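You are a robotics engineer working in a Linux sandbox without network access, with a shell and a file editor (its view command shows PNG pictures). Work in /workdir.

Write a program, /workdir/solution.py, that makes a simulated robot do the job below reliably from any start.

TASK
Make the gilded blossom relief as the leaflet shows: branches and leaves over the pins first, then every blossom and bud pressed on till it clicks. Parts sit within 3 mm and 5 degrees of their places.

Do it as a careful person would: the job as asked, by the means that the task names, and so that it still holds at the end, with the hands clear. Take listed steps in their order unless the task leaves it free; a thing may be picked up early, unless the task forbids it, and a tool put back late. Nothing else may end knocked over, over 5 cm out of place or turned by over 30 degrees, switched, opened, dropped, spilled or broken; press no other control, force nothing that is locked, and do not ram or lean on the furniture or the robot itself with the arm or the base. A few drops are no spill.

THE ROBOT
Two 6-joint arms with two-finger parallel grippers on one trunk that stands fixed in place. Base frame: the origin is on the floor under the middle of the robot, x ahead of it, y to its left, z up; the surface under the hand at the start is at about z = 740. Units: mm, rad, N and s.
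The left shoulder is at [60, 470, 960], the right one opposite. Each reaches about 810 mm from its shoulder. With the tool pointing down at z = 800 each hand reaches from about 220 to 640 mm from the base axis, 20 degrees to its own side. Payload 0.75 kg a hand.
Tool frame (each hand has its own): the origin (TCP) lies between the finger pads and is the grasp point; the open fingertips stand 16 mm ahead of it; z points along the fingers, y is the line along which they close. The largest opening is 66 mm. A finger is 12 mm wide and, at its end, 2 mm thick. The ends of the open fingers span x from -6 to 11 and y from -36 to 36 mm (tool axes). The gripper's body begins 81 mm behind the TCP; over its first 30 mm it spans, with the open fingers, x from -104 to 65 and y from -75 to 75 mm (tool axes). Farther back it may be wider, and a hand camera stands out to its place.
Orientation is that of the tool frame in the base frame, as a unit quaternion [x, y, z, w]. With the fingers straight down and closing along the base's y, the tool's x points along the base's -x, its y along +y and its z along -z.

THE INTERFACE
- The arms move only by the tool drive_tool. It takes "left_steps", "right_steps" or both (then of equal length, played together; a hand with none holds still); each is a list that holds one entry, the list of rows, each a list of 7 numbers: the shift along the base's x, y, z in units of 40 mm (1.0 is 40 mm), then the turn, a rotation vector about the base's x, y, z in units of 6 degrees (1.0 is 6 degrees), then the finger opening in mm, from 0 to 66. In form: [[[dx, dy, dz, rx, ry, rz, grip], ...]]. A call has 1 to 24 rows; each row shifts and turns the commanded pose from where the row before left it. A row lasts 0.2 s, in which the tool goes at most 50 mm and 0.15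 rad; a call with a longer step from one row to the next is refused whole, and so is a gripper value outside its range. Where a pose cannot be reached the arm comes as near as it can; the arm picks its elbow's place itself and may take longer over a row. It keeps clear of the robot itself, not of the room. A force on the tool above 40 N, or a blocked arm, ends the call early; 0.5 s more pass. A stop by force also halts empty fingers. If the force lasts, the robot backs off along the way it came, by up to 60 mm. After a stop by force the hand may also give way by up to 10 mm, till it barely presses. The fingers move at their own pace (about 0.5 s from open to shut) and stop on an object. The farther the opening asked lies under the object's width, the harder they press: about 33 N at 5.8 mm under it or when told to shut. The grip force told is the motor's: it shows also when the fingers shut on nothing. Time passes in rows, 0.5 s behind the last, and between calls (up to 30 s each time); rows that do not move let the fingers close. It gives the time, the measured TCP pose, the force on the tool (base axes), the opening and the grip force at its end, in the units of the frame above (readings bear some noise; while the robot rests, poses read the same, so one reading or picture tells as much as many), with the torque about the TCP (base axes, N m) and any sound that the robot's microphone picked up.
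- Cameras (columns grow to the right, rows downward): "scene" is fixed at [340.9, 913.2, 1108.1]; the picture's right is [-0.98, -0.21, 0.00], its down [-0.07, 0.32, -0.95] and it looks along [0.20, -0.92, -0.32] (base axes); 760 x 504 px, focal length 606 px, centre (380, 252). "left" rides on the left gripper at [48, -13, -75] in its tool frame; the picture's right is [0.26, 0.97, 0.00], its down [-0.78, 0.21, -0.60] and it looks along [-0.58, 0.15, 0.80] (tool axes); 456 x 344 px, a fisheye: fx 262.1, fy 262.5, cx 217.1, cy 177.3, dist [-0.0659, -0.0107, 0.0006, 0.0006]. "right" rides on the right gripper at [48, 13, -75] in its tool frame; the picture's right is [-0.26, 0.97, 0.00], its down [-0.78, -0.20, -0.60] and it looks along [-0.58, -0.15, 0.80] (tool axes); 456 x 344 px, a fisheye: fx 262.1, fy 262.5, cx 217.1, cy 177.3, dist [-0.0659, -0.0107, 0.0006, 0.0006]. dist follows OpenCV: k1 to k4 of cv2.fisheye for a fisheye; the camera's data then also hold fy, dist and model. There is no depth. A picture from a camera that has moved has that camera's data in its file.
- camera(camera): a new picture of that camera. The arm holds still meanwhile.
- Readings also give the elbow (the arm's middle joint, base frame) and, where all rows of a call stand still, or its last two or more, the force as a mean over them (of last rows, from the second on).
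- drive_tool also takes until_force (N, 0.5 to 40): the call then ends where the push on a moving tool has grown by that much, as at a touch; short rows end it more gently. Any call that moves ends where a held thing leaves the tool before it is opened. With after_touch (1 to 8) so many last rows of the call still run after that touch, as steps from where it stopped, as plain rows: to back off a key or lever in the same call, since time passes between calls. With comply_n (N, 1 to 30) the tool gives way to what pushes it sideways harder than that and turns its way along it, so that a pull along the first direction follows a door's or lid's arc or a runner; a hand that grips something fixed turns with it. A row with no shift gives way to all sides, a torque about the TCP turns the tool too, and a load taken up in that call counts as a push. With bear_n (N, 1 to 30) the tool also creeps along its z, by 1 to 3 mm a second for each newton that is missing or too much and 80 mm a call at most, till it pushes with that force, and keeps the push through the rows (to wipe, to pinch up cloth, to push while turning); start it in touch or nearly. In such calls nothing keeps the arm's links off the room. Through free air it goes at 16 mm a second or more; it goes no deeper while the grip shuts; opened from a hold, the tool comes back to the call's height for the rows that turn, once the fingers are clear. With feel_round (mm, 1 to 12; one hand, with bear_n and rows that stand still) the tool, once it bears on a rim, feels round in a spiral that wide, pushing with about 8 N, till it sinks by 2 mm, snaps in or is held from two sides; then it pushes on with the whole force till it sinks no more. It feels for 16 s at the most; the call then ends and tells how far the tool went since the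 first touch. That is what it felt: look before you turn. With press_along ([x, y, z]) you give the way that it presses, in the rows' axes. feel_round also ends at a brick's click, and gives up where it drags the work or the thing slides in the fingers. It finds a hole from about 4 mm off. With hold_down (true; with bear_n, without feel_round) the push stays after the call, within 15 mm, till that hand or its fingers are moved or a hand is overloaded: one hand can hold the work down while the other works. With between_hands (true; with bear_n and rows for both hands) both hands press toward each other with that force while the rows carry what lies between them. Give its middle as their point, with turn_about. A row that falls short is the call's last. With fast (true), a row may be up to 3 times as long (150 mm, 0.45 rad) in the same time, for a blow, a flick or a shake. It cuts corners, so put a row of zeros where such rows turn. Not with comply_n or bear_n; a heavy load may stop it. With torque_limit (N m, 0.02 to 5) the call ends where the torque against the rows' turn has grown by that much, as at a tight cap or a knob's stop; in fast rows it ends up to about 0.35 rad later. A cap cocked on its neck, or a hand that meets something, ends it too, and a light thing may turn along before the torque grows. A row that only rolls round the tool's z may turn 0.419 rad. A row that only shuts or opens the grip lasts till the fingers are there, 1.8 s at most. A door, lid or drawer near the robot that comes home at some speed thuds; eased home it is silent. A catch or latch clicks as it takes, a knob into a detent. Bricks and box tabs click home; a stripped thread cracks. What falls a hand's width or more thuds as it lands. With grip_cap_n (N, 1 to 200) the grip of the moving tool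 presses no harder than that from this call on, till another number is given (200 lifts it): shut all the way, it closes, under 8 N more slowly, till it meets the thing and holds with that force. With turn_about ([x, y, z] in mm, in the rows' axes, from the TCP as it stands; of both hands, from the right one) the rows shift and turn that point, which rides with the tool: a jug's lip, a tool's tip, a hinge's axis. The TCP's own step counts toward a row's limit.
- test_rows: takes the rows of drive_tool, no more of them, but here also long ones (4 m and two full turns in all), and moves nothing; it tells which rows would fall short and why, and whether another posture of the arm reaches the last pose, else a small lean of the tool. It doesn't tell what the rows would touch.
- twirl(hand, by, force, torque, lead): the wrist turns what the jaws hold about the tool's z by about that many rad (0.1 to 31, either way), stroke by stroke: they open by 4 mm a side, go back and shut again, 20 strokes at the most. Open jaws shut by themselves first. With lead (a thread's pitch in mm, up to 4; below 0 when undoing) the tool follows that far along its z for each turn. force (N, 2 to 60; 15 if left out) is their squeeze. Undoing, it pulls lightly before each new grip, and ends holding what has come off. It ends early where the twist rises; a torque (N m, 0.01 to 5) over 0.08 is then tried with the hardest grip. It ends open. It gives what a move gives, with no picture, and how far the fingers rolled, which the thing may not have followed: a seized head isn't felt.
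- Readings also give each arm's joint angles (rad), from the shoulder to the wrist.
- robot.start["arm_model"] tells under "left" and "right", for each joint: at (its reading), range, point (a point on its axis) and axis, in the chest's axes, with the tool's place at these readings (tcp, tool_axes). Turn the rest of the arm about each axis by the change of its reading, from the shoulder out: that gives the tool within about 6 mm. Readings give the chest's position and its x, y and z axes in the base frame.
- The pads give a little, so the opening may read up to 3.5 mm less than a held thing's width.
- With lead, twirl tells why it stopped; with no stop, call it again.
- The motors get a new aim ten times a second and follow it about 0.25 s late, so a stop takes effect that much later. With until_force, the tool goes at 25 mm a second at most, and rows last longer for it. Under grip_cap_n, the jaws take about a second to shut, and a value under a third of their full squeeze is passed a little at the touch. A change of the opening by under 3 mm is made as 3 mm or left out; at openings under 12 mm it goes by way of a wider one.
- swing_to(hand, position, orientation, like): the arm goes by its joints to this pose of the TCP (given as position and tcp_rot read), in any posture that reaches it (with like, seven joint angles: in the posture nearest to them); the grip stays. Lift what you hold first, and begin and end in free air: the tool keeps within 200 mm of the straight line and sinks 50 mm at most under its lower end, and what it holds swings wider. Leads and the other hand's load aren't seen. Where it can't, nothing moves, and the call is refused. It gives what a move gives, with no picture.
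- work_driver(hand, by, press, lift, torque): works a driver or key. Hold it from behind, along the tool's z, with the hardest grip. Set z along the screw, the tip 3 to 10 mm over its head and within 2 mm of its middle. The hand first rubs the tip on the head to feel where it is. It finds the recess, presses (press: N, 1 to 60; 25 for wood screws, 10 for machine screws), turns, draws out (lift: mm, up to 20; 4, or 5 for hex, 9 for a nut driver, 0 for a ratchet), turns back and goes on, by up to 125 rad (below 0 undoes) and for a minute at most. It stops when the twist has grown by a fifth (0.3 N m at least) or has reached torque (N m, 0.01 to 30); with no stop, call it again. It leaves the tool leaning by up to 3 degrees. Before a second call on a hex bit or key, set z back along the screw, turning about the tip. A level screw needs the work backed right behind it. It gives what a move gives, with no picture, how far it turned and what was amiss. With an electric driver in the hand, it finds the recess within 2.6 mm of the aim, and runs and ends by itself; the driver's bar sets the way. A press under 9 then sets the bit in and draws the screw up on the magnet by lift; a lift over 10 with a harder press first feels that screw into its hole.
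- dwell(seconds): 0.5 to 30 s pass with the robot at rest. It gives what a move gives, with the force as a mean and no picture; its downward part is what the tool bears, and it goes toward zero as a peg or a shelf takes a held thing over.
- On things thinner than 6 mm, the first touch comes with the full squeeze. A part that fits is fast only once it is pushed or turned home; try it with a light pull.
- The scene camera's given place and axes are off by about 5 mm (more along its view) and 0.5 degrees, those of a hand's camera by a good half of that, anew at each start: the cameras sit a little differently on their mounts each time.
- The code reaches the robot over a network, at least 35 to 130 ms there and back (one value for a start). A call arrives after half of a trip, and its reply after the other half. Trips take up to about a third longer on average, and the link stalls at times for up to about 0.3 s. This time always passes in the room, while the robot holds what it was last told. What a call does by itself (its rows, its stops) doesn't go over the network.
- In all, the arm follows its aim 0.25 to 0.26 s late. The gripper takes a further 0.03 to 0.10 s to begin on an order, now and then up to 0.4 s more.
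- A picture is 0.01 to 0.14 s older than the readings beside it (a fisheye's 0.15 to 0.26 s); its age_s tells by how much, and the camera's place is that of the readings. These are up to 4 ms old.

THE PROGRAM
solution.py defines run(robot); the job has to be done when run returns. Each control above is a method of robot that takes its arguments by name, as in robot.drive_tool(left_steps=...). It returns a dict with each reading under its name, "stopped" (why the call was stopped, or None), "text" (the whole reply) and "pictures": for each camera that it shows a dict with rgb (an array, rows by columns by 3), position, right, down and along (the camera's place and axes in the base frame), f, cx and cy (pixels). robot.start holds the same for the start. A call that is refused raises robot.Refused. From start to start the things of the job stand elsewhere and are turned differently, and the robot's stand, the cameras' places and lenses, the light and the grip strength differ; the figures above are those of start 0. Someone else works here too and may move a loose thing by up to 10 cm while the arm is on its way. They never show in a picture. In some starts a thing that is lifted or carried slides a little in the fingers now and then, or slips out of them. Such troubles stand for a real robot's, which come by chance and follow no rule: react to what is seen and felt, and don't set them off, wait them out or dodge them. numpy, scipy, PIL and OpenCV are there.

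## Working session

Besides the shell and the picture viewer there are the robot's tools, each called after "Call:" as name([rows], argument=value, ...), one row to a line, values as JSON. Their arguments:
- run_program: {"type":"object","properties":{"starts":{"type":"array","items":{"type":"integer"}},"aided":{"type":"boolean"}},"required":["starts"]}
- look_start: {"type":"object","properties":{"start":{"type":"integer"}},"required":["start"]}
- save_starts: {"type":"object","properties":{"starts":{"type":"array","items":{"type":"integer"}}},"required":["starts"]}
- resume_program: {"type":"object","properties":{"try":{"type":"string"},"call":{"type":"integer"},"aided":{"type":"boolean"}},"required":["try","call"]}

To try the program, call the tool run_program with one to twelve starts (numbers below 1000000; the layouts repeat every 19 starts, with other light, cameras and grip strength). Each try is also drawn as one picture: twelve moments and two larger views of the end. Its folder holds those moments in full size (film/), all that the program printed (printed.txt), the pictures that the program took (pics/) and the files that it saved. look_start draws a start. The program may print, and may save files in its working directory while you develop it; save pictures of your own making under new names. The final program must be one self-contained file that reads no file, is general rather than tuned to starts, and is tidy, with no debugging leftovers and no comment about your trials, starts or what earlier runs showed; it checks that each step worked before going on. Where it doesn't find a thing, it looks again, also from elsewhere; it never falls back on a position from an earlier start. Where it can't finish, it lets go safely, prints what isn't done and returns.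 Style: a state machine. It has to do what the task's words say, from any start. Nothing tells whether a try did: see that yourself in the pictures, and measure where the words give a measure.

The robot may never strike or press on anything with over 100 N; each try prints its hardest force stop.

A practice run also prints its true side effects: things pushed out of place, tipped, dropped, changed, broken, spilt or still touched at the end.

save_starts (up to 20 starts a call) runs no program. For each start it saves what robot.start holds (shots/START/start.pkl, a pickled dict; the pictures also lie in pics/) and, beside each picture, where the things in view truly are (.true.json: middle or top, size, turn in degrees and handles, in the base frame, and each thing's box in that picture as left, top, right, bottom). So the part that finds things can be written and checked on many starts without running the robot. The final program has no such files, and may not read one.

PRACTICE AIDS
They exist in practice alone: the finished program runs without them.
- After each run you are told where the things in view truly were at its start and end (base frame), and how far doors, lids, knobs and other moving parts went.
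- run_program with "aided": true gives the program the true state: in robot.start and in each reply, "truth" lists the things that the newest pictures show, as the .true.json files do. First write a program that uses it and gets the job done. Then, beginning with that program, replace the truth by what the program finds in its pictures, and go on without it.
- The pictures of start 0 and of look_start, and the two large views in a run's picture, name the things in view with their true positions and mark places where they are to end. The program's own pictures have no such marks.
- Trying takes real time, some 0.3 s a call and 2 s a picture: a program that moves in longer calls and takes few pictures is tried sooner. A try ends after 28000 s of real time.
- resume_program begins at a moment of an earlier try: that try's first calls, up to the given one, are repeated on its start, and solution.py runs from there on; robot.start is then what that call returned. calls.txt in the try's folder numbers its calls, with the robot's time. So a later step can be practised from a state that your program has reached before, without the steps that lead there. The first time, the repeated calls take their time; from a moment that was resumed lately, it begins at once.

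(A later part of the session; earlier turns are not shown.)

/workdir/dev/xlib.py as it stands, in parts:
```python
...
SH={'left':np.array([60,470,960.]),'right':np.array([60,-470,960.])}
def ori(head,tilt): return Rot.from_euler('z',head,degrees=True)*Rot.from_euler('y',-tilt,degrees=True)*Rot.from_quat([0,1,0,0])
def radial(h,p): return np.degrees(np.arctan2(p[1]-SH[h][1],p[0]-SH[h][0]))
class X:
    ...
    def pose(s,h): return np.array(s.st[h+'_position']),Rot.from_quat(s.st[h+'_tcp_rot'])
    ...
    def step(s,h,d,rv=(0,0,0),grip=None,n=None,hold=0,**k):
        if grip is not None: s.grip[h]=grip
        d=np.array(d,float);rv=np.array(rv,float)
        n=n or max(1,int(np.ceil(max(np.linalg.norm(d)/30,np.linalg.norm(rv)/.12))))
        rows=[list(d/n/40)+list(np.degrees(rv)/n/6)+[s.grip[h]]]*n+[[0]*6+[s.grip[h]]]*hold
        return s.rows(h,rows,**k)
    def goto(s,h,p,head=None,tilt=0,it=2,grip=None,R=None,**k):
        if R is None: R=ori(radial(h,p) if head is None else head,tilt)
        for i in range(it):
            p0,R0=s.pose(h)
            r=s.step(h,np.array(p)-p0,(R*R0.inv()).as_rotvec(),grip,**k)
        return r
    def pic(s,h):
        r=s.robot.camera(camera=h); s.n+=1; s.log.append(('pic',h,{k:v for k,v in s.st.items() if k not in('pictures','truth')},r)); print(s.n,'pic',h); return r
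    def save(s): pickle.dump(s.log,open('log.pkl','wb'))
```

```bash
cd /workdir; head -76 runs/004_start0/printed.txt | cut -c1-150; cat > dev/mont.py <<'E'
import sys,glob,cv2,numpy as np
def mont(files,out='/workdir/dev/a.png',cols=3,sc=1.0,crop=None):
    ims=[]
    for f in files:
        i=cv2.imread(f) if isinstance(f,str) else f
        if crop: i=i[crop[1]:crop[3],crop[0]:crop[2]]
        i=cv2.resize(i,None,fx=sc,fy=sc,interpolation=cv2.INTER_CUBIC)
        if isinstance(f,str): cv2.putText(i,f.split('/')[-1],(4,14),0,.5,(0,255,0))
        ims.append(i)
    H=max(i.shape[0] for i in ims);W=max(i.shape[1] for i in ims)
    ims=[cv2.copyMakeBorder(i,0,H-i.shape[0],0,W-i.shape[1],0) for i in ims]
    while len(ims)%cols: ims.append(ims[0]*0)
    cv2.imwrite(out,np.vstack([np.hstack(ims[j:j+cols]) for j in range(0,len(ims),cols)]))
if __name__=='__main__':
    mont(sys.argv[3:],cols=int(sys.argv[1]),sc=float(sys.argv[2]))
E
python3 dev/mont.py 3 1.15 $(ls runs/004_start0/pics/*[th].png | grep -v 000_)
```

```text
1 r [120.  136.5 -64.2] [ 0.56 -0.55 37.45] -> [447.8, -171.8, 917.4] [-0.319, 0.948, 0.003, -0.006] F [-5.8, -4.1, -0.6] w 65.9 0.0 2.0  
2 r [2.2 1.8 2.6] [-0.1  -0.76  0.37] -> [450.5, -169.6, 920.1] [-0.322, 0.947, 0.001, 0.0] F [-5.9, -4.8, -1.8] w 65.9 0.0 2.8  
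3 pic right
dict_keys(['stopped', 'text', 'taken', 'pictures']) taken
4 r [ -0.5  -0.4 -70.1] [-0.11 -0.04  0.01] -> [450.6, -169.4, 854.9] [-0.324, 0.946, 0.002, 0.006] F [0.5, 1.1, 1.8] w 65.9 0.1 4.1  
5 r [-0.6 -0.6 -4.9] [-0.44  0.58 -0.24] -> [449.3, -170.5, 847.3] [-0.324, 0.946, -0.001, -0.001] F [-5.0, -3.3, 0.9] w 65.9 0.0 5.0  
6 pic right
7 r [ 30.7  40.5 -47.3] [ 0.15 -0.07  1.18] -> [477.5, -132.7, 797.7] [-0.333, 0.943, -0.002, -0.003] F [-7.2, -5.8, -0.3] w 65.9 0.0 6.2  
8 r [2.5 2.7 2.3] [ 0.33 -0.25  0.09] -> [481.3, -129.1, 799.6] [-0.333, 0.943, -0.002, -0.003] F [-8.4, -6.4, 1.1] w 65.9 0.0 7.2  
9 pic right
10 r [-1.3 -0.9  0.4] [ 16.04 -19.69   0.11] -> [478.5, -130.7, 788.1] [-0.327, 0.922, 0.069, 0.195] F [5.9, 5.7, -2.9] w 65.9 0.1 8.7  
11 r [ 1.5  0.7 11.9] [ 0.72 -0.86 -0.06] -> [479.6, -129.5, 799.6] [-0.327, 0.92, 0.073, 0.206] F [7.1, 5.5, -2.9] w 65.9 0.0 9.5  
12 pic right
13 r [0.5 0.  0. ] [0. 0. 0.] -> [479.6, -129.5, 799.8] [-0.327, 0.92, 0.073, 0.206] F [1.6, 1.6, -4.0] w 65.9 0.0 10.4  
14 r [0.5 0.  0. ] [0. 0. 0.] -> [479.7, -129.5, 800.0] [-0.326, 0.92, 0.073, 0.206] F [2.3, 1.3, -3.4] w 65.9 0.0 11.2  
15 r [0.5 0.  0. ] [0. 0. 0.] -> [480.0, -129.4, 800.6] [-0.326, 0.92, 0.073, 0.206] F [0.8, 1.0, -2.4] w 65.9 0.2 12.0  
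16 r [0.5 0.  0. ] [0. 0. 0.] -> [480.1, -129.4, 800.9] [-0.326, 0.92, 0.073, 0.206] F [0.6, 1.0, -3.0] w 65.9 0.0 12.8  
17 r [0.5 0.  0. ] [0. 0. 0.] -> [480.3, -129.3, 801.1] [-0.326, 0.92, 0.073, 0.206] F [-2.6, -0.7, -2.2] w 65.9 0.0 13.6  
18 r [0.5 0.  0. ] [0. 0. 0.] -> [480.4, -129.3, 801.1] [-0.326, 0.919, 0.074, 0.207] F [-2.3, -2.2, -1.2] w 65.9 0.0 14.4  
19 r [0.5 0.  0. ] [0. 0. 0.] -> [481.6, -128.7, 802.4] [-0.326, 0.919, 0.074, 0.208] F [-4.0, -2.4, -1.9] w 65.9 0.0 15.2  
20 r [0.5 0.  0. ] [0. 0. 0.] -> [482.7, -129.4, 803.0] [-0.326, 0.919, 0.073, 0.209] F [-3.6, -2.5, -1.6] w 65.9 0.1 16.0  
21 r [-0.5  0.   0. ] [0. 0. 0.] -> [482.8, -129.3, 803.3] [-0.326, 0.919, 0.073, 0.209] F [-2.5, -0.4, -1.5] w 65.9 0.2 16.8  
22 r [-0.5  0.   0. ] [0. 0. 0.] -> [483.0, -129.2, 803.5] [-0.326, 0.919, 0.073, 0.209] F [-1.0, 0.2, -0.8] w 65.9 0.2 17.6  
23 r [-0.5  0.   0. ] [0. 0. 0.] -> [483.0, -128.8, 803.5] [-0.326, 0.919, 0.073, 0.209] F [0.1, -0.5, -1.4] w 65.9 0.2 18.4  
24 r [-0.5  0.   0. ] [0. 0. 0.] -> [483.1, -128.8, 803.7] [-0.326, 0.919, 0.073, 0.21] F [1.2, 0.3, -1.1] w 65.9 0.0 19.2  
25 r [-0.5  0.   0. ] [0. 0. 0.] -> [483.1, -128.8, 803.8] [-0.326, 0.919, 0.073, 0.21] F [2.3, 1.5, -2.4] w 65.9 0.1 19.9  
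26 r [-0.5  0.   0. ] [0. 0. 0.] -> [483.1, -128.8, 803.9] [-0.325, 0.919, 0.074, 0.21] F [3.4, 2.2, -2.4] w 65.9 0.0 20.9  
27 r [-0.5  0.   0. ] [0. 0. 0.] -> [482.8, -129.0, 803.6] [-0.325, 0.919, 0.074, 0.209] F [5.6, 3.6, -2.5] w 65.9 0.0 21.7  
28 r [-0.5  0.   0. ] [0. 0. 0.] -> [482.7, -129.1, 803.6] [-0.325, 0.919, 0.074, 0.209] F [5.5, 3.0, -2.1] w 65.9 0.1 22.5  
29 r [-0.5  0.   0. ] [0. 0. 0.] -> [482.4, -128.8, 803.4] [-0.325, 0.919, 0.074, 0.209] F [5.7, 4.1, -1.5] w 65.9 0.0 23.2  
30 r [-0.5  0.   0. ] [0. 0. 0.] -> [482.0, -129.0, 802.9] [-0.325, 0.919, 0.074, 0.209] F [5.1, 3.6, -1.4] w 65.9 0.0 24.0  
31 r [-0.5  0.   0. ] [0. 0. 0.] -> [481.2, -129.0, 802.6] [-0.325, 0.919, 0.074, 0.209] F [5.8, 3.1, -2.7] w 65.9 0.2 24.9  
32 r [-0.5  0.   0. ] [0. 0. 0.] -> [480.8, -128.8, 802.7] [-0.325, 0.919, 0.074, 0.209] F [5.8, 4.0, -2.2] w 65.9 0.0 25.7  
33 r [0.  0.5 0. ] [0. 0. 0.] -> [480.7, -128.8, 802.7] [-0.325, 0.919, 0.074, 0.209] F [4.8, 4.0, -2.8] w 65.9 0.0 26.5  
34 r [0.  0.5 0. ] [0. 0. 0.] -> [480.5, -129.0, 802.7] [-0.325, 0.919, 0.074, 0.209] F [5.5, 2.8, -2.3] w 65.9 0.2 27.3  
35 r [0.  0.5 0. ] [0. 0. 0.] -> [479.7, -128.1, 802.8] [-0.325, 0.919, 0.074, 0.209] F [4.8, 3.0, -1.8] w 65.9 0.2 28.1  
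36 r [0.  0.5 0. ] [0. 0. 0.] -> [479.7, -128.1, 802.9] [-0.325, 0.919, 0.074, 0.209] F [4.2, 3.3, -2.7] w 65.9 0.1 28.8  
37 r [0.  0.5 0. ] [0. 0. 0.] -> [479.2, -127.4, 803.0] [-0.325, 0.919, 0.074, 0.209] F [2.5, 1.8, -2.5] w 65.9 0.1 29.7  
38 r [0.  0.5 0. ] [0. 0. 0.] -> [479.2, -127.4, 803.1] [-0.325, 0.919, 0.074, 0.209] F [2.6, 1.8, -2.5] w 65.9 0.1 30.5  
39 r [0.  0.5 0. ] [0. 0. 0.] -> [479.0, -127.2, 803.2] [-0.324, 0.92, 0.073, 0.209] F [0.0, -0.4, -1.9] w 65.9 0.1 31.3  
40 r [0.  0.5 0. ] [0. 0. 0.] -> [479.1, -127.1, 803.4] [-0.325, 0.919, 0.074, 0.209] F [-0.4, 0.2, -2.7] w 65.9 0.1 32.1  
41 r [ 0.  -0.5  0. ] [0. 0. 0.] -> [479.2, -127.2, 803.6] [-0.325, 0.919, 0.074, 0.209] F [0.6, -1.0, -3.4] w 65.9 0.0 32.9  
42 r [ 0.  -0.5  0. ] [0. 0. 0.] -> [479.2, -127.1, 803.8] [-0.325, 0.919, 0.074, 0.209] F [0.5, -0.2, -1.7] w 65.9 0.1 33.7  
43 r [ 0.  -0.5  0. ] [0. 0. 0.] -> [479.3, -127.0, 803.9] [-0.325, 0.919, 0.074, 0.209] F [0.3, 0.0, -1.9] w 65.9 0.1 34.5  
44 r [ 0.  -0.5  0. ] [0. 0. 0.] -> [479.3, -127.0, 804.0] [-0.325, 0.919, 0.074, 0.209] F [3.7, 3.3, -1.9] w 65.9 0.1 35.2  
45 r [ 0.  -0.5  0. ] [0. 0. 0.] -> [479.3, -127.0, 804.1] [-0.325, 0.919, 0.074, 0.21] F [1.6, 0.6, -1.8] w 65.9 0.0 36.0  
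46 r [ 0.  -0.5  0. ] [0. 0. 0.] -> [479.5, -127.0, 804.2] [-0.326, 0.919, 0.074, 0.21] F [2.4, 1.9, -1.7] w 65.9 0.2 36.8  
47 r [ 0.  -0.5  0. ] [0. 0. 0.] -> [479.5, -127.0, 804.2] [-0.326, 0.919, 0.074, 0.21] F [3.6, 3.5, -2.2] w 65.9 0.0 37.6  
48 r [ 0.  -0.5  0. ] [0. 0. 0.] -> [479.4, -127.4, 804.0] [-0.327, 0.919, 0.074, 0.21] F [3.4, 4.8, -1.6] w 65.9 0.0 38.4  
49 r [ 0.  -0.5  0. ] [0. 0. 0.] -> [479.6, -128.1, 803.9] [-0.327, 0.919, 0.074, 0.21] F [3.9, 4.2, -0.5] w 65.9 0.0 39.2  
50 r [ 0.  -0.5  0. ] [0. 0. 0.] -> [479.6, -128.2, 804.0] [-0.327, 0.919, 0.074, 0.21] F [4.6, 3.8, -1.9] w 65.9 0.0 40.0  
51 r [ 0.  -0.5  0. ] [0. 0. 0.] -> [479.5, -128.6, 803.8] [-0.327, 0.919, 0.073, 0.209] F [6.5, 4.5, -2.9] w 65.9 0.0 40.8  
52 r [ 0.  -0.5  0. ] [0. 0. 0.] -> [479.2, -129.2, 803.1] [-0.327, 0.919, 0.073, 0.208] F [4.4, 4.2, -2.6] w 65.9 0.2 41.6  
53 r [0.  0.  0.5] [0. 0. 0.] -> [479.0, -129.4, 802.9] [-0.327, 0.919, 0.073, 0.208] F [3.4, 2.5, -2.9] w 65.9 0.1 42.4  
54 r [0.  0.  0.5] [0. 0. 0.] -> [479.0, -129.5, 803.0] [-0.327, 0.919, 0.073, 0.208] F [3.1, 3.2, -3.8] w 65.9 0.1 43.1  
55 r [0.  0.  0.5] [0. 0. 0.] -> [479.2, -130.2, 803.1] [-0.327, 0.919, 0.073, 0.208] F [4.6, 3.9, -3.0] w 65.9 0.0 43.9  
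56 r [0.  0.  0.5] [0. 0. 0.] -> [479.2, -130.3, 803.2] [-0.327, 0.919, 0.073, 0.208] F [4.3, 4.2, -3.6] w 65.9 0.0 44.7  
57 r [0.  0.  0.5] [0. 0. 0.] -> [479.1, -130.4, 803.3] [-0.327, 0.919, 0.073, 0.208] F [3.1, 3.5, -3.4] w 65.9 0.0 45.5  
58 r [0.  0.  0.5] [0. 0. 0.] -> [479.1, -130.5, 803.4] [-0.326, 0.919, 0.073, 0.208] F [3.6, 2.9, -4.0] w 65.9 0.1 46.3  
59 r [0.  0.  0.5] [0. 0. 0.] -> [479.1, -130.5, 803.6] [-0.326, 0.919, 0.073, 0.208] F [6.2, 4.7, -4.5] w 65.9 0.1 47.1  
60 r [0.  0.  0.5] [0. 0. 0.] -> [478.9, -130.4, 804.1] [-0.326, 0.919, 0.073, 0.208] F [5.2, 3.9, -5.0] w 65.9 0.2 47.9  
61 r [ 0.   0.  -0.5] [0. 0. 0.] -> [478.8, -130.5, 804.3] [-0.326, 0.919, 0.073, 0.208] F [5.8, 3.4, -3.1] w 65.9 0.0 48.7  
62 r [ 0.   0.  -0.5] [0. 0. 0.] -> [478.7, -130.5, 804.4] [-0.326, 0.919, 0.073, 0.208] F [2.4, 3.2, -2.9] w 65.9 0.1 49.5  
63 r [ 0.   0.  -0.5] [0. 0. 0.] -> [478.7, -130.5, 804.5] [-0.326, 0.919, 0.073, 0.208] F [4.4, 3.0, -2.2] w 65.9 0.0 50.4  
64 r [ 0.   0.  -0.5] [0. 0. 0.] -> [478.7, -130.5, 804.6] [-0.326, 0.919, 0.073, 0.208] F [2.7, 1.6, -2.5] w 65.9 0.1 51.2  
65 r [ 0.   0.  -0.5] [0. 0. 0.] -> [478.7, -130.8, 804.5] [-0.326, 0.919, 0.073, 0.208] F [2.4, 1.8, -1.7] w 65.9 0.0 52.0  
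66 r [ 0.   0.  -0.5] [0. 0. 0.] -> [478.8, -130.8, 804.6] [-0.326, 0.919, 0.073, 0.208] F [2.1, 3.0, -1.5] w 65.9 0.1 52.8  
67 r [ 0.   0.  -0.5] [0. 0. 0.] -> [478.8, -130.7, 804.8] [-0.326, 0.919, 0.073, 0.209] F [2.0, 2.2, -0.9] w 65.9 0.1 53.6  
68 r [ 0.   0.  -0.5] [0. 0. 0.] -> [478.9, -130.7, 804.8] [-0.326, 0.919, 0.073, 0.209] F [2.8, 2.2, -1.2] w 65.9 0.0 54.4  
69 r [ 0.   0.  -0.5] [0. 0. 0.] -> [479.4, -130.3, 805.2] [-0.326, 0.919, 0.074, 0.211] F [2.6, 1.1, -1.4] w 65.9 0.1 55.2  
70 r [ 0.   0.  -0.5] [0. 0. 0.] -> [479.4, -130.3, 805.2] [-0.326, 0.919, 0.074, 0.211] F [2.2, 1.2, -0.6] w 65.9 0.2 56.0  
71 r [ 0.   0.  -0.5] [0. 0. 0.] -> [479.4, -130.2, 805.2] [-0.326, 0.919, 0.074, 0.211] F [1.4, 1.9, -0.5] w 65.9 0.1 56.8  
72 r [ 0.   0.  -0.5] [0. 0. 0.] -> [479.4, -130.2, 805.2] [-0.326, 0.919, 0.074, 0.211] F [2.0, 2.3, -0.9] w 65.9 0.0 57.6  
73 r [ 0.6  0.2 -5.2] [-0.45  0.7  -0.05] -> [478.5, -129.3, 804.1] [-0.327, 0.919, 0.076, 0.208] F [-6.5, -4.3, 1.4] w 30.0 0.0 58.9  
74 r [ 1.5 -0.7 -4.1] [-0.53  0.32 -0.23] -> [480.0, -130.2, 799.9] [-0.325, 0.921, 0.072, 0.204] F [-5.1, -4.4, 0.1] w 30.0 0.1 59.7  
75 pic right
```

View /workdir/dev/a.png

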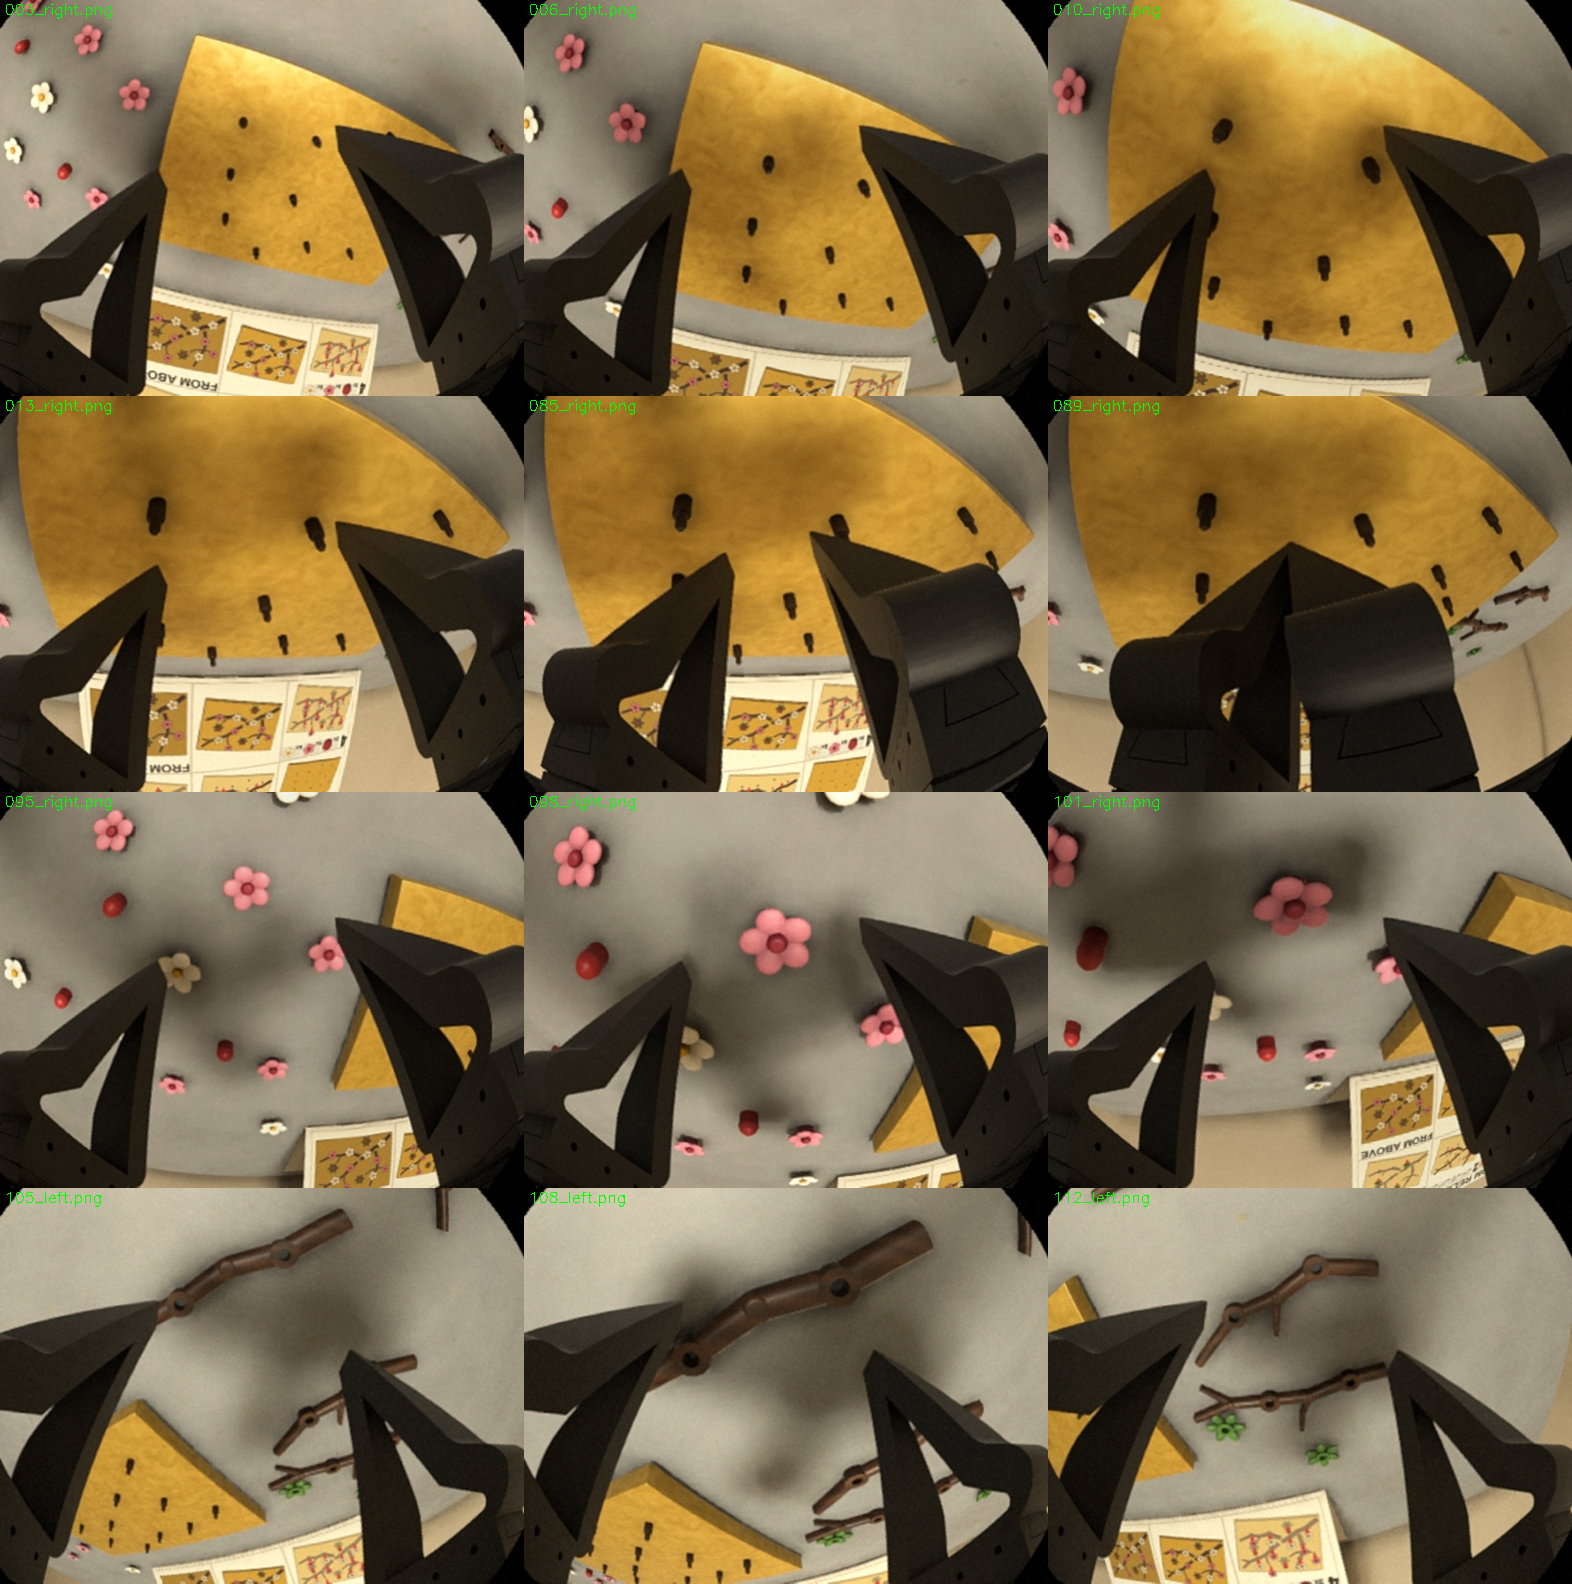

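```bash
cd /workdir; cat > solution.py <<'E'
import sys; sys.path.insert(0,'/workdir/dev')
from xlib import *
def run(robot):
    x=X(robot); T=robot.start['truth']; x.log.append(('start',None,None,robot.start))
    P=np.array(T[0]['centre']); yaw=T[0]['yaw']
    rng=np.random.default_rng(int(P[0]))
    def ok(h,p,R): return np.linalg.norm(p-200*R.apply([0,0,1])-SH[h])<595
    try:
        for h,sg in (('right',-1),('left',1)):
            n=0
            home=x.pose(h)[0]
            x.goto(h,[380,sg*170,900],tilt=10,it=1)
            while n<14:
                p=np.array([rng.uniform(P[0]-130,P[0]+60),P[1]+sg*rng.uniform(-60,150),rng.uniform(815,900)])
                R=ori(radial(h,p)+rng.uniform(-45,45),rng.uniform(0,40))
                if not ok(h,p,R): continue
                x.goto(h,p,R=R,it=1,grip=[66,66,40,66,20][n%5],quiet=True,hold=2); x.pic(h); n+=1
            names=['white blossom','pink blossom'] if h=='right' else ['thick branch','long branch','forked branch','bent branch','leaf rosette']
            for nm in names:
                c=min([t for t in T if t['name']==nm],key=lambda t:np.linalg.norm(t['centre']-SH[h]))['centre']
                for dz,tilt,dh,back in ((90,0,0,20),(50,20,-35,10),(45,35,30,0),(70,10,70,20)):
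                    p=np.array(c)+[0,0,dz]; hd=radial(h,p)+dh
                    p+=back*np.array([np.cos(np.radians(hd)),np.sin(np.radians(hd)),0])
                    while not ok(h,p,ori(hd,tilt)): p[:2]+=(SH[h]-p)[:2]*.01
                    x.goto(h,p,R=ori(hd,tilt),it=1,grip=66,quiet=True,hold=2); x.pic(h); print(nm)
            x.goto(h,[300,sg*400,950],it=1)
        h='right'
        a=np.radians(yaw); u=np.array([np.cos(a),np.sin(a),0]); v=np.array([-np.sin(a),np.cos(a),0])
        p=P+u*185; p[2]=820
        x.goto(h,p,tilt=15,grip=0); p[2]=765
        x.goto(h,p,tilt=15,grip=0); x.pic(h)
        for i in range(6):
            x.step(h,-u*10,until_force=25); r=x.pic(h); print(r['truth'][0])
        x.step(h,u*10+[0,0,50]); x.pic('scene')
    finally: x.save()
E
```

```text
(no output)
```

Call:
run_program(starts=[4,6], aided=true)

```text
start 4: the program ran to its end; ended at 161 s after 135 calls; force stops 0; side effects: none; picture: runs/005_start4/film.png
truly, at the start (base frame, mm): gilded panel middle [496.0, 16.0, 758.0], turned -96.0 degrees; thick branch middle [407.0, 276.0, 744.0], turned -118.0 degrees; long branch middle [623.0, 295.0, 744.0], turned -136.0 degrees; forked branch middle [408.0, 445.0, 744.0], turned -94.0 degrees; bent branch middle [582.0, 341.0, 744.0], turned -101.0 degrees; leaf rosette middle [660.0, 167.0, 744.0], turned -67.0 degrees; leaf rosette middle [675.0, 239.0, 744.0], turned -73.0 degrees; leaf rosette middle [709.0, 382.0, 744.0], turned -25.0 degrees; white blossom middle [449.0, -183.0, 747.0], turned -91.0 degrees; white blossom middle [512.0, -266.0, 747.0], turned -64.0 degrees; white blossom middle [656.0, -364.0, 747.0], turned -33.0 degrees; white blossom middle [329.0, -276.0,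 747.0], turned 10.0 degrees; white blossom middle [574.0, -262.0, 747.0], turned 33.0 degrees; pink blossom middle [449.0, -246.0, 747.0], turned 36.0 degrees; pink blossom middle [562.0, -341.0, 747.0], turned 79.0 degrees; pink blossom middle [647.0, -185.0, 747.0], turned 128.0 degrees
truly, at the end (base frame, mm): gilded panel middle [500.0, 27.0, 758.0], turned -95.0 degrees; thick branch middle [407.0, 276.0, 744.0], turned -118.0 degrees; long branch middle [623.0, 295.0, 744.0], turned -136.0 degrees; forked branch middle [408.0, 445.0, 744.0], turned -94.0 degrees; bent branch middle [582.0, 341.0, 744.0], turned -101.0 degrees; leaf rosette middle [675.0, 239.0, 744.0], turned -73.0 degrees; leaf rosette middle [709.0, 382.0, 744.0], turned -25.0 degrees; white blossom middle [449.0, -183.0, 747.0], turned -91.0 degrees; white blossom middle [512.0, -266.0, 747.0], turned -64.0 degrees; white blossom middle [656.0, -364.0, 747.0], turned -33.0 degrees; white blossom middle [329.0, -276.0, 747.0], turned 10.0 degrees; white blossom middle [574.0, -262.0, 747.0], turned 33.0 degrees; pink blossom middle [449.0, -246.0, 747.0], turned 36.0 degrees; pink blossom middle [562.0, -341.0, 747.0], turned 79.0 degrees; pink blossom middle [647.0, -185.0, 747.0], turned 128.0 degrees; pink blossom middle [485.0, -368.0, 747.0], turned 179.0 degrees
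 end (1 is at the shoulder); short by 20.0 mm and 0.087 rad)']
117 r [ 176.26  229.91 -133.  ] [  7.36 -13.65  18.98] -> [471.9, -170.0, 816.0] [-0.304, 0.944, 0.038, 0.119] F [-4.6, -3.3, 1.0] w 0.0 21.6 150.0  
118 r [4.76 2.01 4.  ] [ 0.4  -0.5   0.24] -> [477.3, -166.4, 819.6] [-0.307, 0.943, 0.04, 0.125] F [-5.3, -3.0, 1.4] w 0.0 21.5 150.9  
119 r [ -0.64  -1.59 -54.6 ] [ 0.02  0.11 -0.12] -> [478.4, -166.0, 769.1] [-0.308, 0.942, 0.041, 0.128] F [1.4, 0.5, 2.5] w 0.0 20.6 151.9  
120 r [-1.74 -1.99 -4.1 ] [-0.19  0.41 -0.26] -> [477.1, -168.2, 764.3] [-0.306, 0.943, 0.041, 0.127] F [0.9, 0.4, 2.6] w 0.0 21.4 152.7  
121 pic right
122 r [1.05 9.95 0.  ] [0. 0. 0.] -> [476.8, -163.2, 761.4] [-0.303, 0.944, 0.041, 0.123] F [-5.4, -4.5, 1.7] w 0.0 21.5 153.8  
123 pic right
{'name': 'gilded panel', 'centre': [496.0, 16.0, 758.0], 'size': [300.0, 220.0, 36.0], 'yaw': -96.0, 'tilt': 0, 'foot_top_z': [740.0, 776.0]}
124 r [1.05 9.95 0.  ] [0. 0. 0.] -> [480.0, -156.3, 761.0] [-0.302, 0.945, 0.04, 0.123] F [-6.2, -4.7, 3.5] w 0.0 21.1 155.0  
125 pic right
{'name': 'gilded panel', 'centre': [496.0, 16.0, 758.0], 'size': [300.0, 220.0, 36.0], 'yaw': -96.0, 'tilt': 0, 'foot_top_z': [740.0, 776.0]}
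126 r [1.05 9.95 0.  ] [0. 0. 0.] -> [481.9, -148.5, 761.0] [-0.3, 0.945, 0.039, 0.123] F [-6.7, -7.0, 5.0] w 0.0 20.9 156.1  
127 pic right
{'name': 'gilded panel', 'centre': [496.0, 16.0, 758.0], 'size': [300.0, 220.0, 36.0], 'yaw': -96.0, 'tilt': 0, 'foot_top_z': [740.0, 776.0]}
128 r [1.05 9.95 0.  ] [0. 0. 0.] -> [485.3, -141.8, 761.0] [-0.299, 0.946, 0.038, 0.122] F [-9.0, -10.3, 8.2] w 0.0 21.4 157.3  
129 pic right
{'name': 'gilded panel', 'centre': [496.0, 16.0, 758.0], 'size': [300.0, 220.0, 36.0], 'yaw': -96.0, 'tilt': 0, 'foot_top_z': [740.0, 776.0]}
130 r [1.05 9.95 0.  ] [0. 0. 0.] -> [490.1, -137.4, 761.0] [-0.294, 0.947, 0.035, 0.121] F [-11.4, -12.8, 9.7] w 0.0 21.0 158.4  
131 pic right
{'name': 'gilded panel', 'centre': [498.0, 20.0, 758.0], 'size': [300.0, 220.0, 36.0], 'yaw': -95.0, 'tilt': 0, 'foot_top_z': [740.0, 776.0]}
132 r [1.05 9.95 0.  ] [0. 0. 0.] -> [495.3, -131.3, 761.6] [-0.29, 0.948, 0.035, 0.122] F [-9.5, -15.2, 9.5] w 0.0 21.3 159.6  
133 pic right
{'name': 'gilded panel', 'centre': [501.0, 27.0, 758.0], 'size': [300.0, 220.0, 36.0], 'yaw': -95.0, 'tilt': 0, 'foot_top_z': [740.0, 776.0]}
134 r [-1.05 -9.95 50.  ] [0. 0. 0.] -> [482.4, -122.5, 798.4] [-0.303, 0.945, 0.036, 0.116] F [6.2, 5.5, -3.4] w 0.0 21.1 160.7  
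135 pic scene

start 6: the program ran to its end; ended at 159 s after 135 calls; force stops 0; side effects: none; picture: runs/005_start6/film.png
truly, at the start (base frame, mm): gilded panel middle [524.0, 9.0, 758.0], turned -92.0 degrees; thick branch middle [341.0, 263.0, 744.0], turned -97.0 degrees; long branch middle [600.0, 310.0, 744.0], turned -143.0 degrees; forked branch middle [516.0, 468.0, 744.0], turned -90.0 degrees; bent branch middle [533.0, 282.0, 744.0], turned -84.0 degrees; leaf rosette middle [663.0, 229.0, 744.0], turned -99.0 degrees; leaf rosette middle [690.0, 295.0, 744.0], turned -65.0 degrees; leaf rosette middle [671.0, 430.0, 744.0], turned -62.0 degrees; white blossom middle [419.0, -208.0, 747.0], turned -72.0 degrees; white blossom middle [514.0, -257.0, 747.0], turned -47.0 degrees; white blossom middle [641.0, -273.0, 747.0], turned -23.0 degrees; white blossom middle [521.0, -455.0, 747.0], turned 18.0 degrees; white blossom middle [689.0, -196.0, 747.0], turned 41.0 degrees; pink blossom middle [434.0, -289.0, 747.0], turned 40.0 degrees; pink blossom middle [444.0, -358.0, 747.0], turned 94.0 degrees; pink blossom middle [570.0, -195.0, 747.0], turned 144.0 degrees
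truly, at the end (base frame, mm): gilded panel middle [528.0, 21.0, 758.0], turned -91.0 degrees; thick branch middle [341.0, 263.0, 744.0], turned -97.0 degrees; long branch middle [600.0, 310.0, 744.0], turned -143.0 degrees; forked branch middle [516.0, 468.0, 744.0], turned -90.0 degrees; bent branch middle [533.0, 282.0, 744.0], turned -84.0 degrees; leaf rosette middle [671.0, 430.0, 744.0], turned -62.0 degrees; white blossom middle [419.0, -208.0, 747.0], turned -72.0 degrees; white blossom middle [514.0, -257.0, 747.0], turned -47.0 degrees; white blossom middle [641.0, -273.0, 747.0], turned -23.0 degrees; white blossom middle [521.0, -455.0, 747.0], turned 18.0 degrees; white blossom middle [689.0, -196.0, 747.0], turned 41.0 degrees; pink blossom middle [434.0, -289.0, 747.0], turned 40.0 degrees; pink blossom middle [444.0, -358.0, 747.0], turned 94.0 degrees; pink blossom middle [570.0, -195.0, 747.0], turned 144.0 degrees; pink blossom middle [578.0, -412.0, 747.0], turned 132.0 degrees; pink blossom middle [479.0, -193.0, 747.0], turned -161.0 degrees
nd (1 is at the shoulder); short by 20.0 mm and 0.087 rad)']
117 r [ 214.34  222.41 -131.  ] [  6.97 -13.72  16.39] -> [515.7, -180.4, 815.2] [-0.279, 0.952, 0.034, 0.12] F [-6.0, -4.2, 0.8] w 0.0 25.5 148.8  
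118 r [1.84 4.51 4.8 ] [ 0.47 -0.49  0.08] -> [518.3, -176.1, 819.6] [-0.282, 0.951, 0.037, 0.124] F [-4.9, -2.9, 0.8] w 0.0 25.3 149.6  
119 r [ -0.76   0.21 -54.6 ] [ 0.05 -0.13 -0.3 ] -> [519.7, -172.9, 771.3] [-0.277, 0.951, 0.039, 0.13] F [1.9, 1.1, 1.2] w 0.0 25.7 150.6  
120 r [-2.16 -2.99 -6.3 ] [-0.43  0.44  0.24] -> [517.3, -174.1, 764.3] [-0.282, 0.95, 0.038, 0.128] F [-0.5, -0.3, 2.1] w 0.0 25.2 151.4  
121 pic right
122 r [0.35 9.99 0.  ] [0. 0. 0.] -> [514.4, -168.3, 760.7] [-0.281, 0.951, 0.037, 0.121] F [-6.2, -4.6, 1.4] w 0.0 25.6 152.5  
123 pic right
{'name': 'gilded panel', 'centre': [524.0, 9.0, 758.0], 'size': [300.0, 220.0, 36.0], 'yaw': -92.0, 'tilt': 0, 'foot_top_z': [740.0, 776.0]}
124 r [0.35 9.99 0.  ] [0. 0. 0.] -> [514.3, -157.8, 760.1] [-0.282, 0.951, 0.037, 0.122] F [-6.2, -4.7, 2.2] w 0.0 25.8 153.6  
125 pic right
{'name': 'gilded panel', 'centre': [524.0, 9.0, 758.0], 'size': [300.0, 220.0, 36.0], 'yaw': -92.0, 'tilt': 0, 'foot_top_z': [740.0, 776.0]}
126 r [0.35 9.99 0.  ] [0. 0. 0.] -> [515.7, -151.1, 760.0] [-0.281, 0.952, 0.035, 0.12] F [-10.4, -7.2, 4.7] w 0.0 25.7 154.7  
127 pic right
{'name': 'gilded panel', 'centre': [524.0, 9.0, 758.0], 'size': [300.0, 220.0, 36.0], 'yaw': -92.0, 'tilt': 0, 'foot_top_z': [740.0, 776.0]}
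128 r [0.35 9.99 0.  ] [0. 0. 0.] -> [519.8, -149.0, 760.3] [-0.276, 0.953, 0.031, 0.118] F [-13.5, -11.7, 8.0] w 0.0 25.5 155.9  
129 pic right
{'name': 'gilded panel', 'centre': [525.0, 10.0, 758.0], 'size': [300.0, 220.0, 36.0], 'yaw': -92.0, 'tilt': 0, 'foot_top_z': [740.0, 776.0]}
130 r [0.35 9.99 0.  ] [0. 0. 0.] -> [524.7, -144.9, 761.3] [-0.272, 0.955, 0.03, 0.119] F [-12.3, -13.4, 8.7] w 0.0 24.7 157.0  
131 pic right
{'name': 'gilded panel', 'centre': [527.0, 14.0, 758.0], 'size': [300.0, 220.0, 36.0], 'yaw': -91.0, 'tilt': 0, 'foot_top_z': [740.0, 776.0]}
132 r [0.35 9.99 0.  ] [0. 0. 0.] -> [529.7, -138.8, 761.7] [-0.266, 0.956, 0.029, 0.121] F [-11.2, -13.6, 9.3] w 0.0 25.6 158.2  
133 pic right
{'name': 'gilded panel', 'centre': [529.0, 20.0, 758.0], 'size': [300.0, 220.0, 36.0], 'yaw': -91.0, 'tilt': 0, 'foot_top_z': [740.0, 776.0]}
134 r [-0.35 -9.99 50.  ] [0. 0. 0.] -> [517.5, -127.7, 796.4] [-0.281, 0.952, 0.032, 0.116] F [7.5, 6.4, -3.0] w 0.0 25.3 159.3  
135 pic scene
```

```bash
cd /workdir; grep -v " -> " runs/005_start4/printed.txt | cut -c1-30 | tr '\n' ';' | head -c 1500; echo; python3 - <<'E'
import pickle,sys,cv2
sys.path.insert(0,'dev')
from mont import mont
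L=pickle.load(open('runs/005_start4/log.pkl','rb'))
P=[l[3]['pictures'][l[1]]['rgb'][...,::-1].copy() for l in L if l[0]=='pic']
print(len(P))
mont(P[14:22]+P[52:56],cols=4,sc=1.7,crop=(110,30,350,230))
mont(P[36:52],cols=4,sc=.9,out='dev/b.png')
E
```

```text
3 pic right;5 pic right;7 pic right;9 pic right;11 pic right;13 pic right;15 pic right;17 pic right;19 pic right;21 pic right;23 pic right;25 pic right;27 pic right;29 pic right;31 pic right;white blossom;33 pic right;white blossom;35 pic right;white blossom;37 pic right;white blossom;39 pic right;pink blossom;41 pic right;pink blossom;43 pic right;pink blossom;45 pic right;pink blossom;49 pic left;51 pic left;53 pic left;55 pic left;57 pic left;59 pic left;61 pic left;63 pic left;65 pic left;67 pic left;69 pic left;71 pic left;73 pic left;75 pic left;77 pic left;thick branch;79 pic left;thick branch;81 pic left;thick branch;83 pic left;thick branch;85 pic left;long branch;87 pic left;long branch;89 pic left;long branch;91 pic left;long branch;93 pic left;forked branch;95 pic left;forked branch;97 pic left;forked branch;99 pic left;forked branch;101 pic left;bent branch;103 pic left;bent branch;105 pic left;bent branch;107 pic left;bent branch;109 pic left;leaf rosette;111 pic left;leaf rosette;113 pic left;leaf rosette;115 pic left;leaf rosette;121 pic right;123 pic right;{'name': 'gilded panel', 'cent;125 pic right;{'name': 'gilded panel', 'cent;127 pic right;{'name': 'gilded panel', 'cent;129 pic right;{'name': 'gilded panel', 'cent;131 pic right;{'name': 'gilded panel', 'cent;133 pic right;{'name': 'gilded panel', 'cent;135 pic scene;
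64
```

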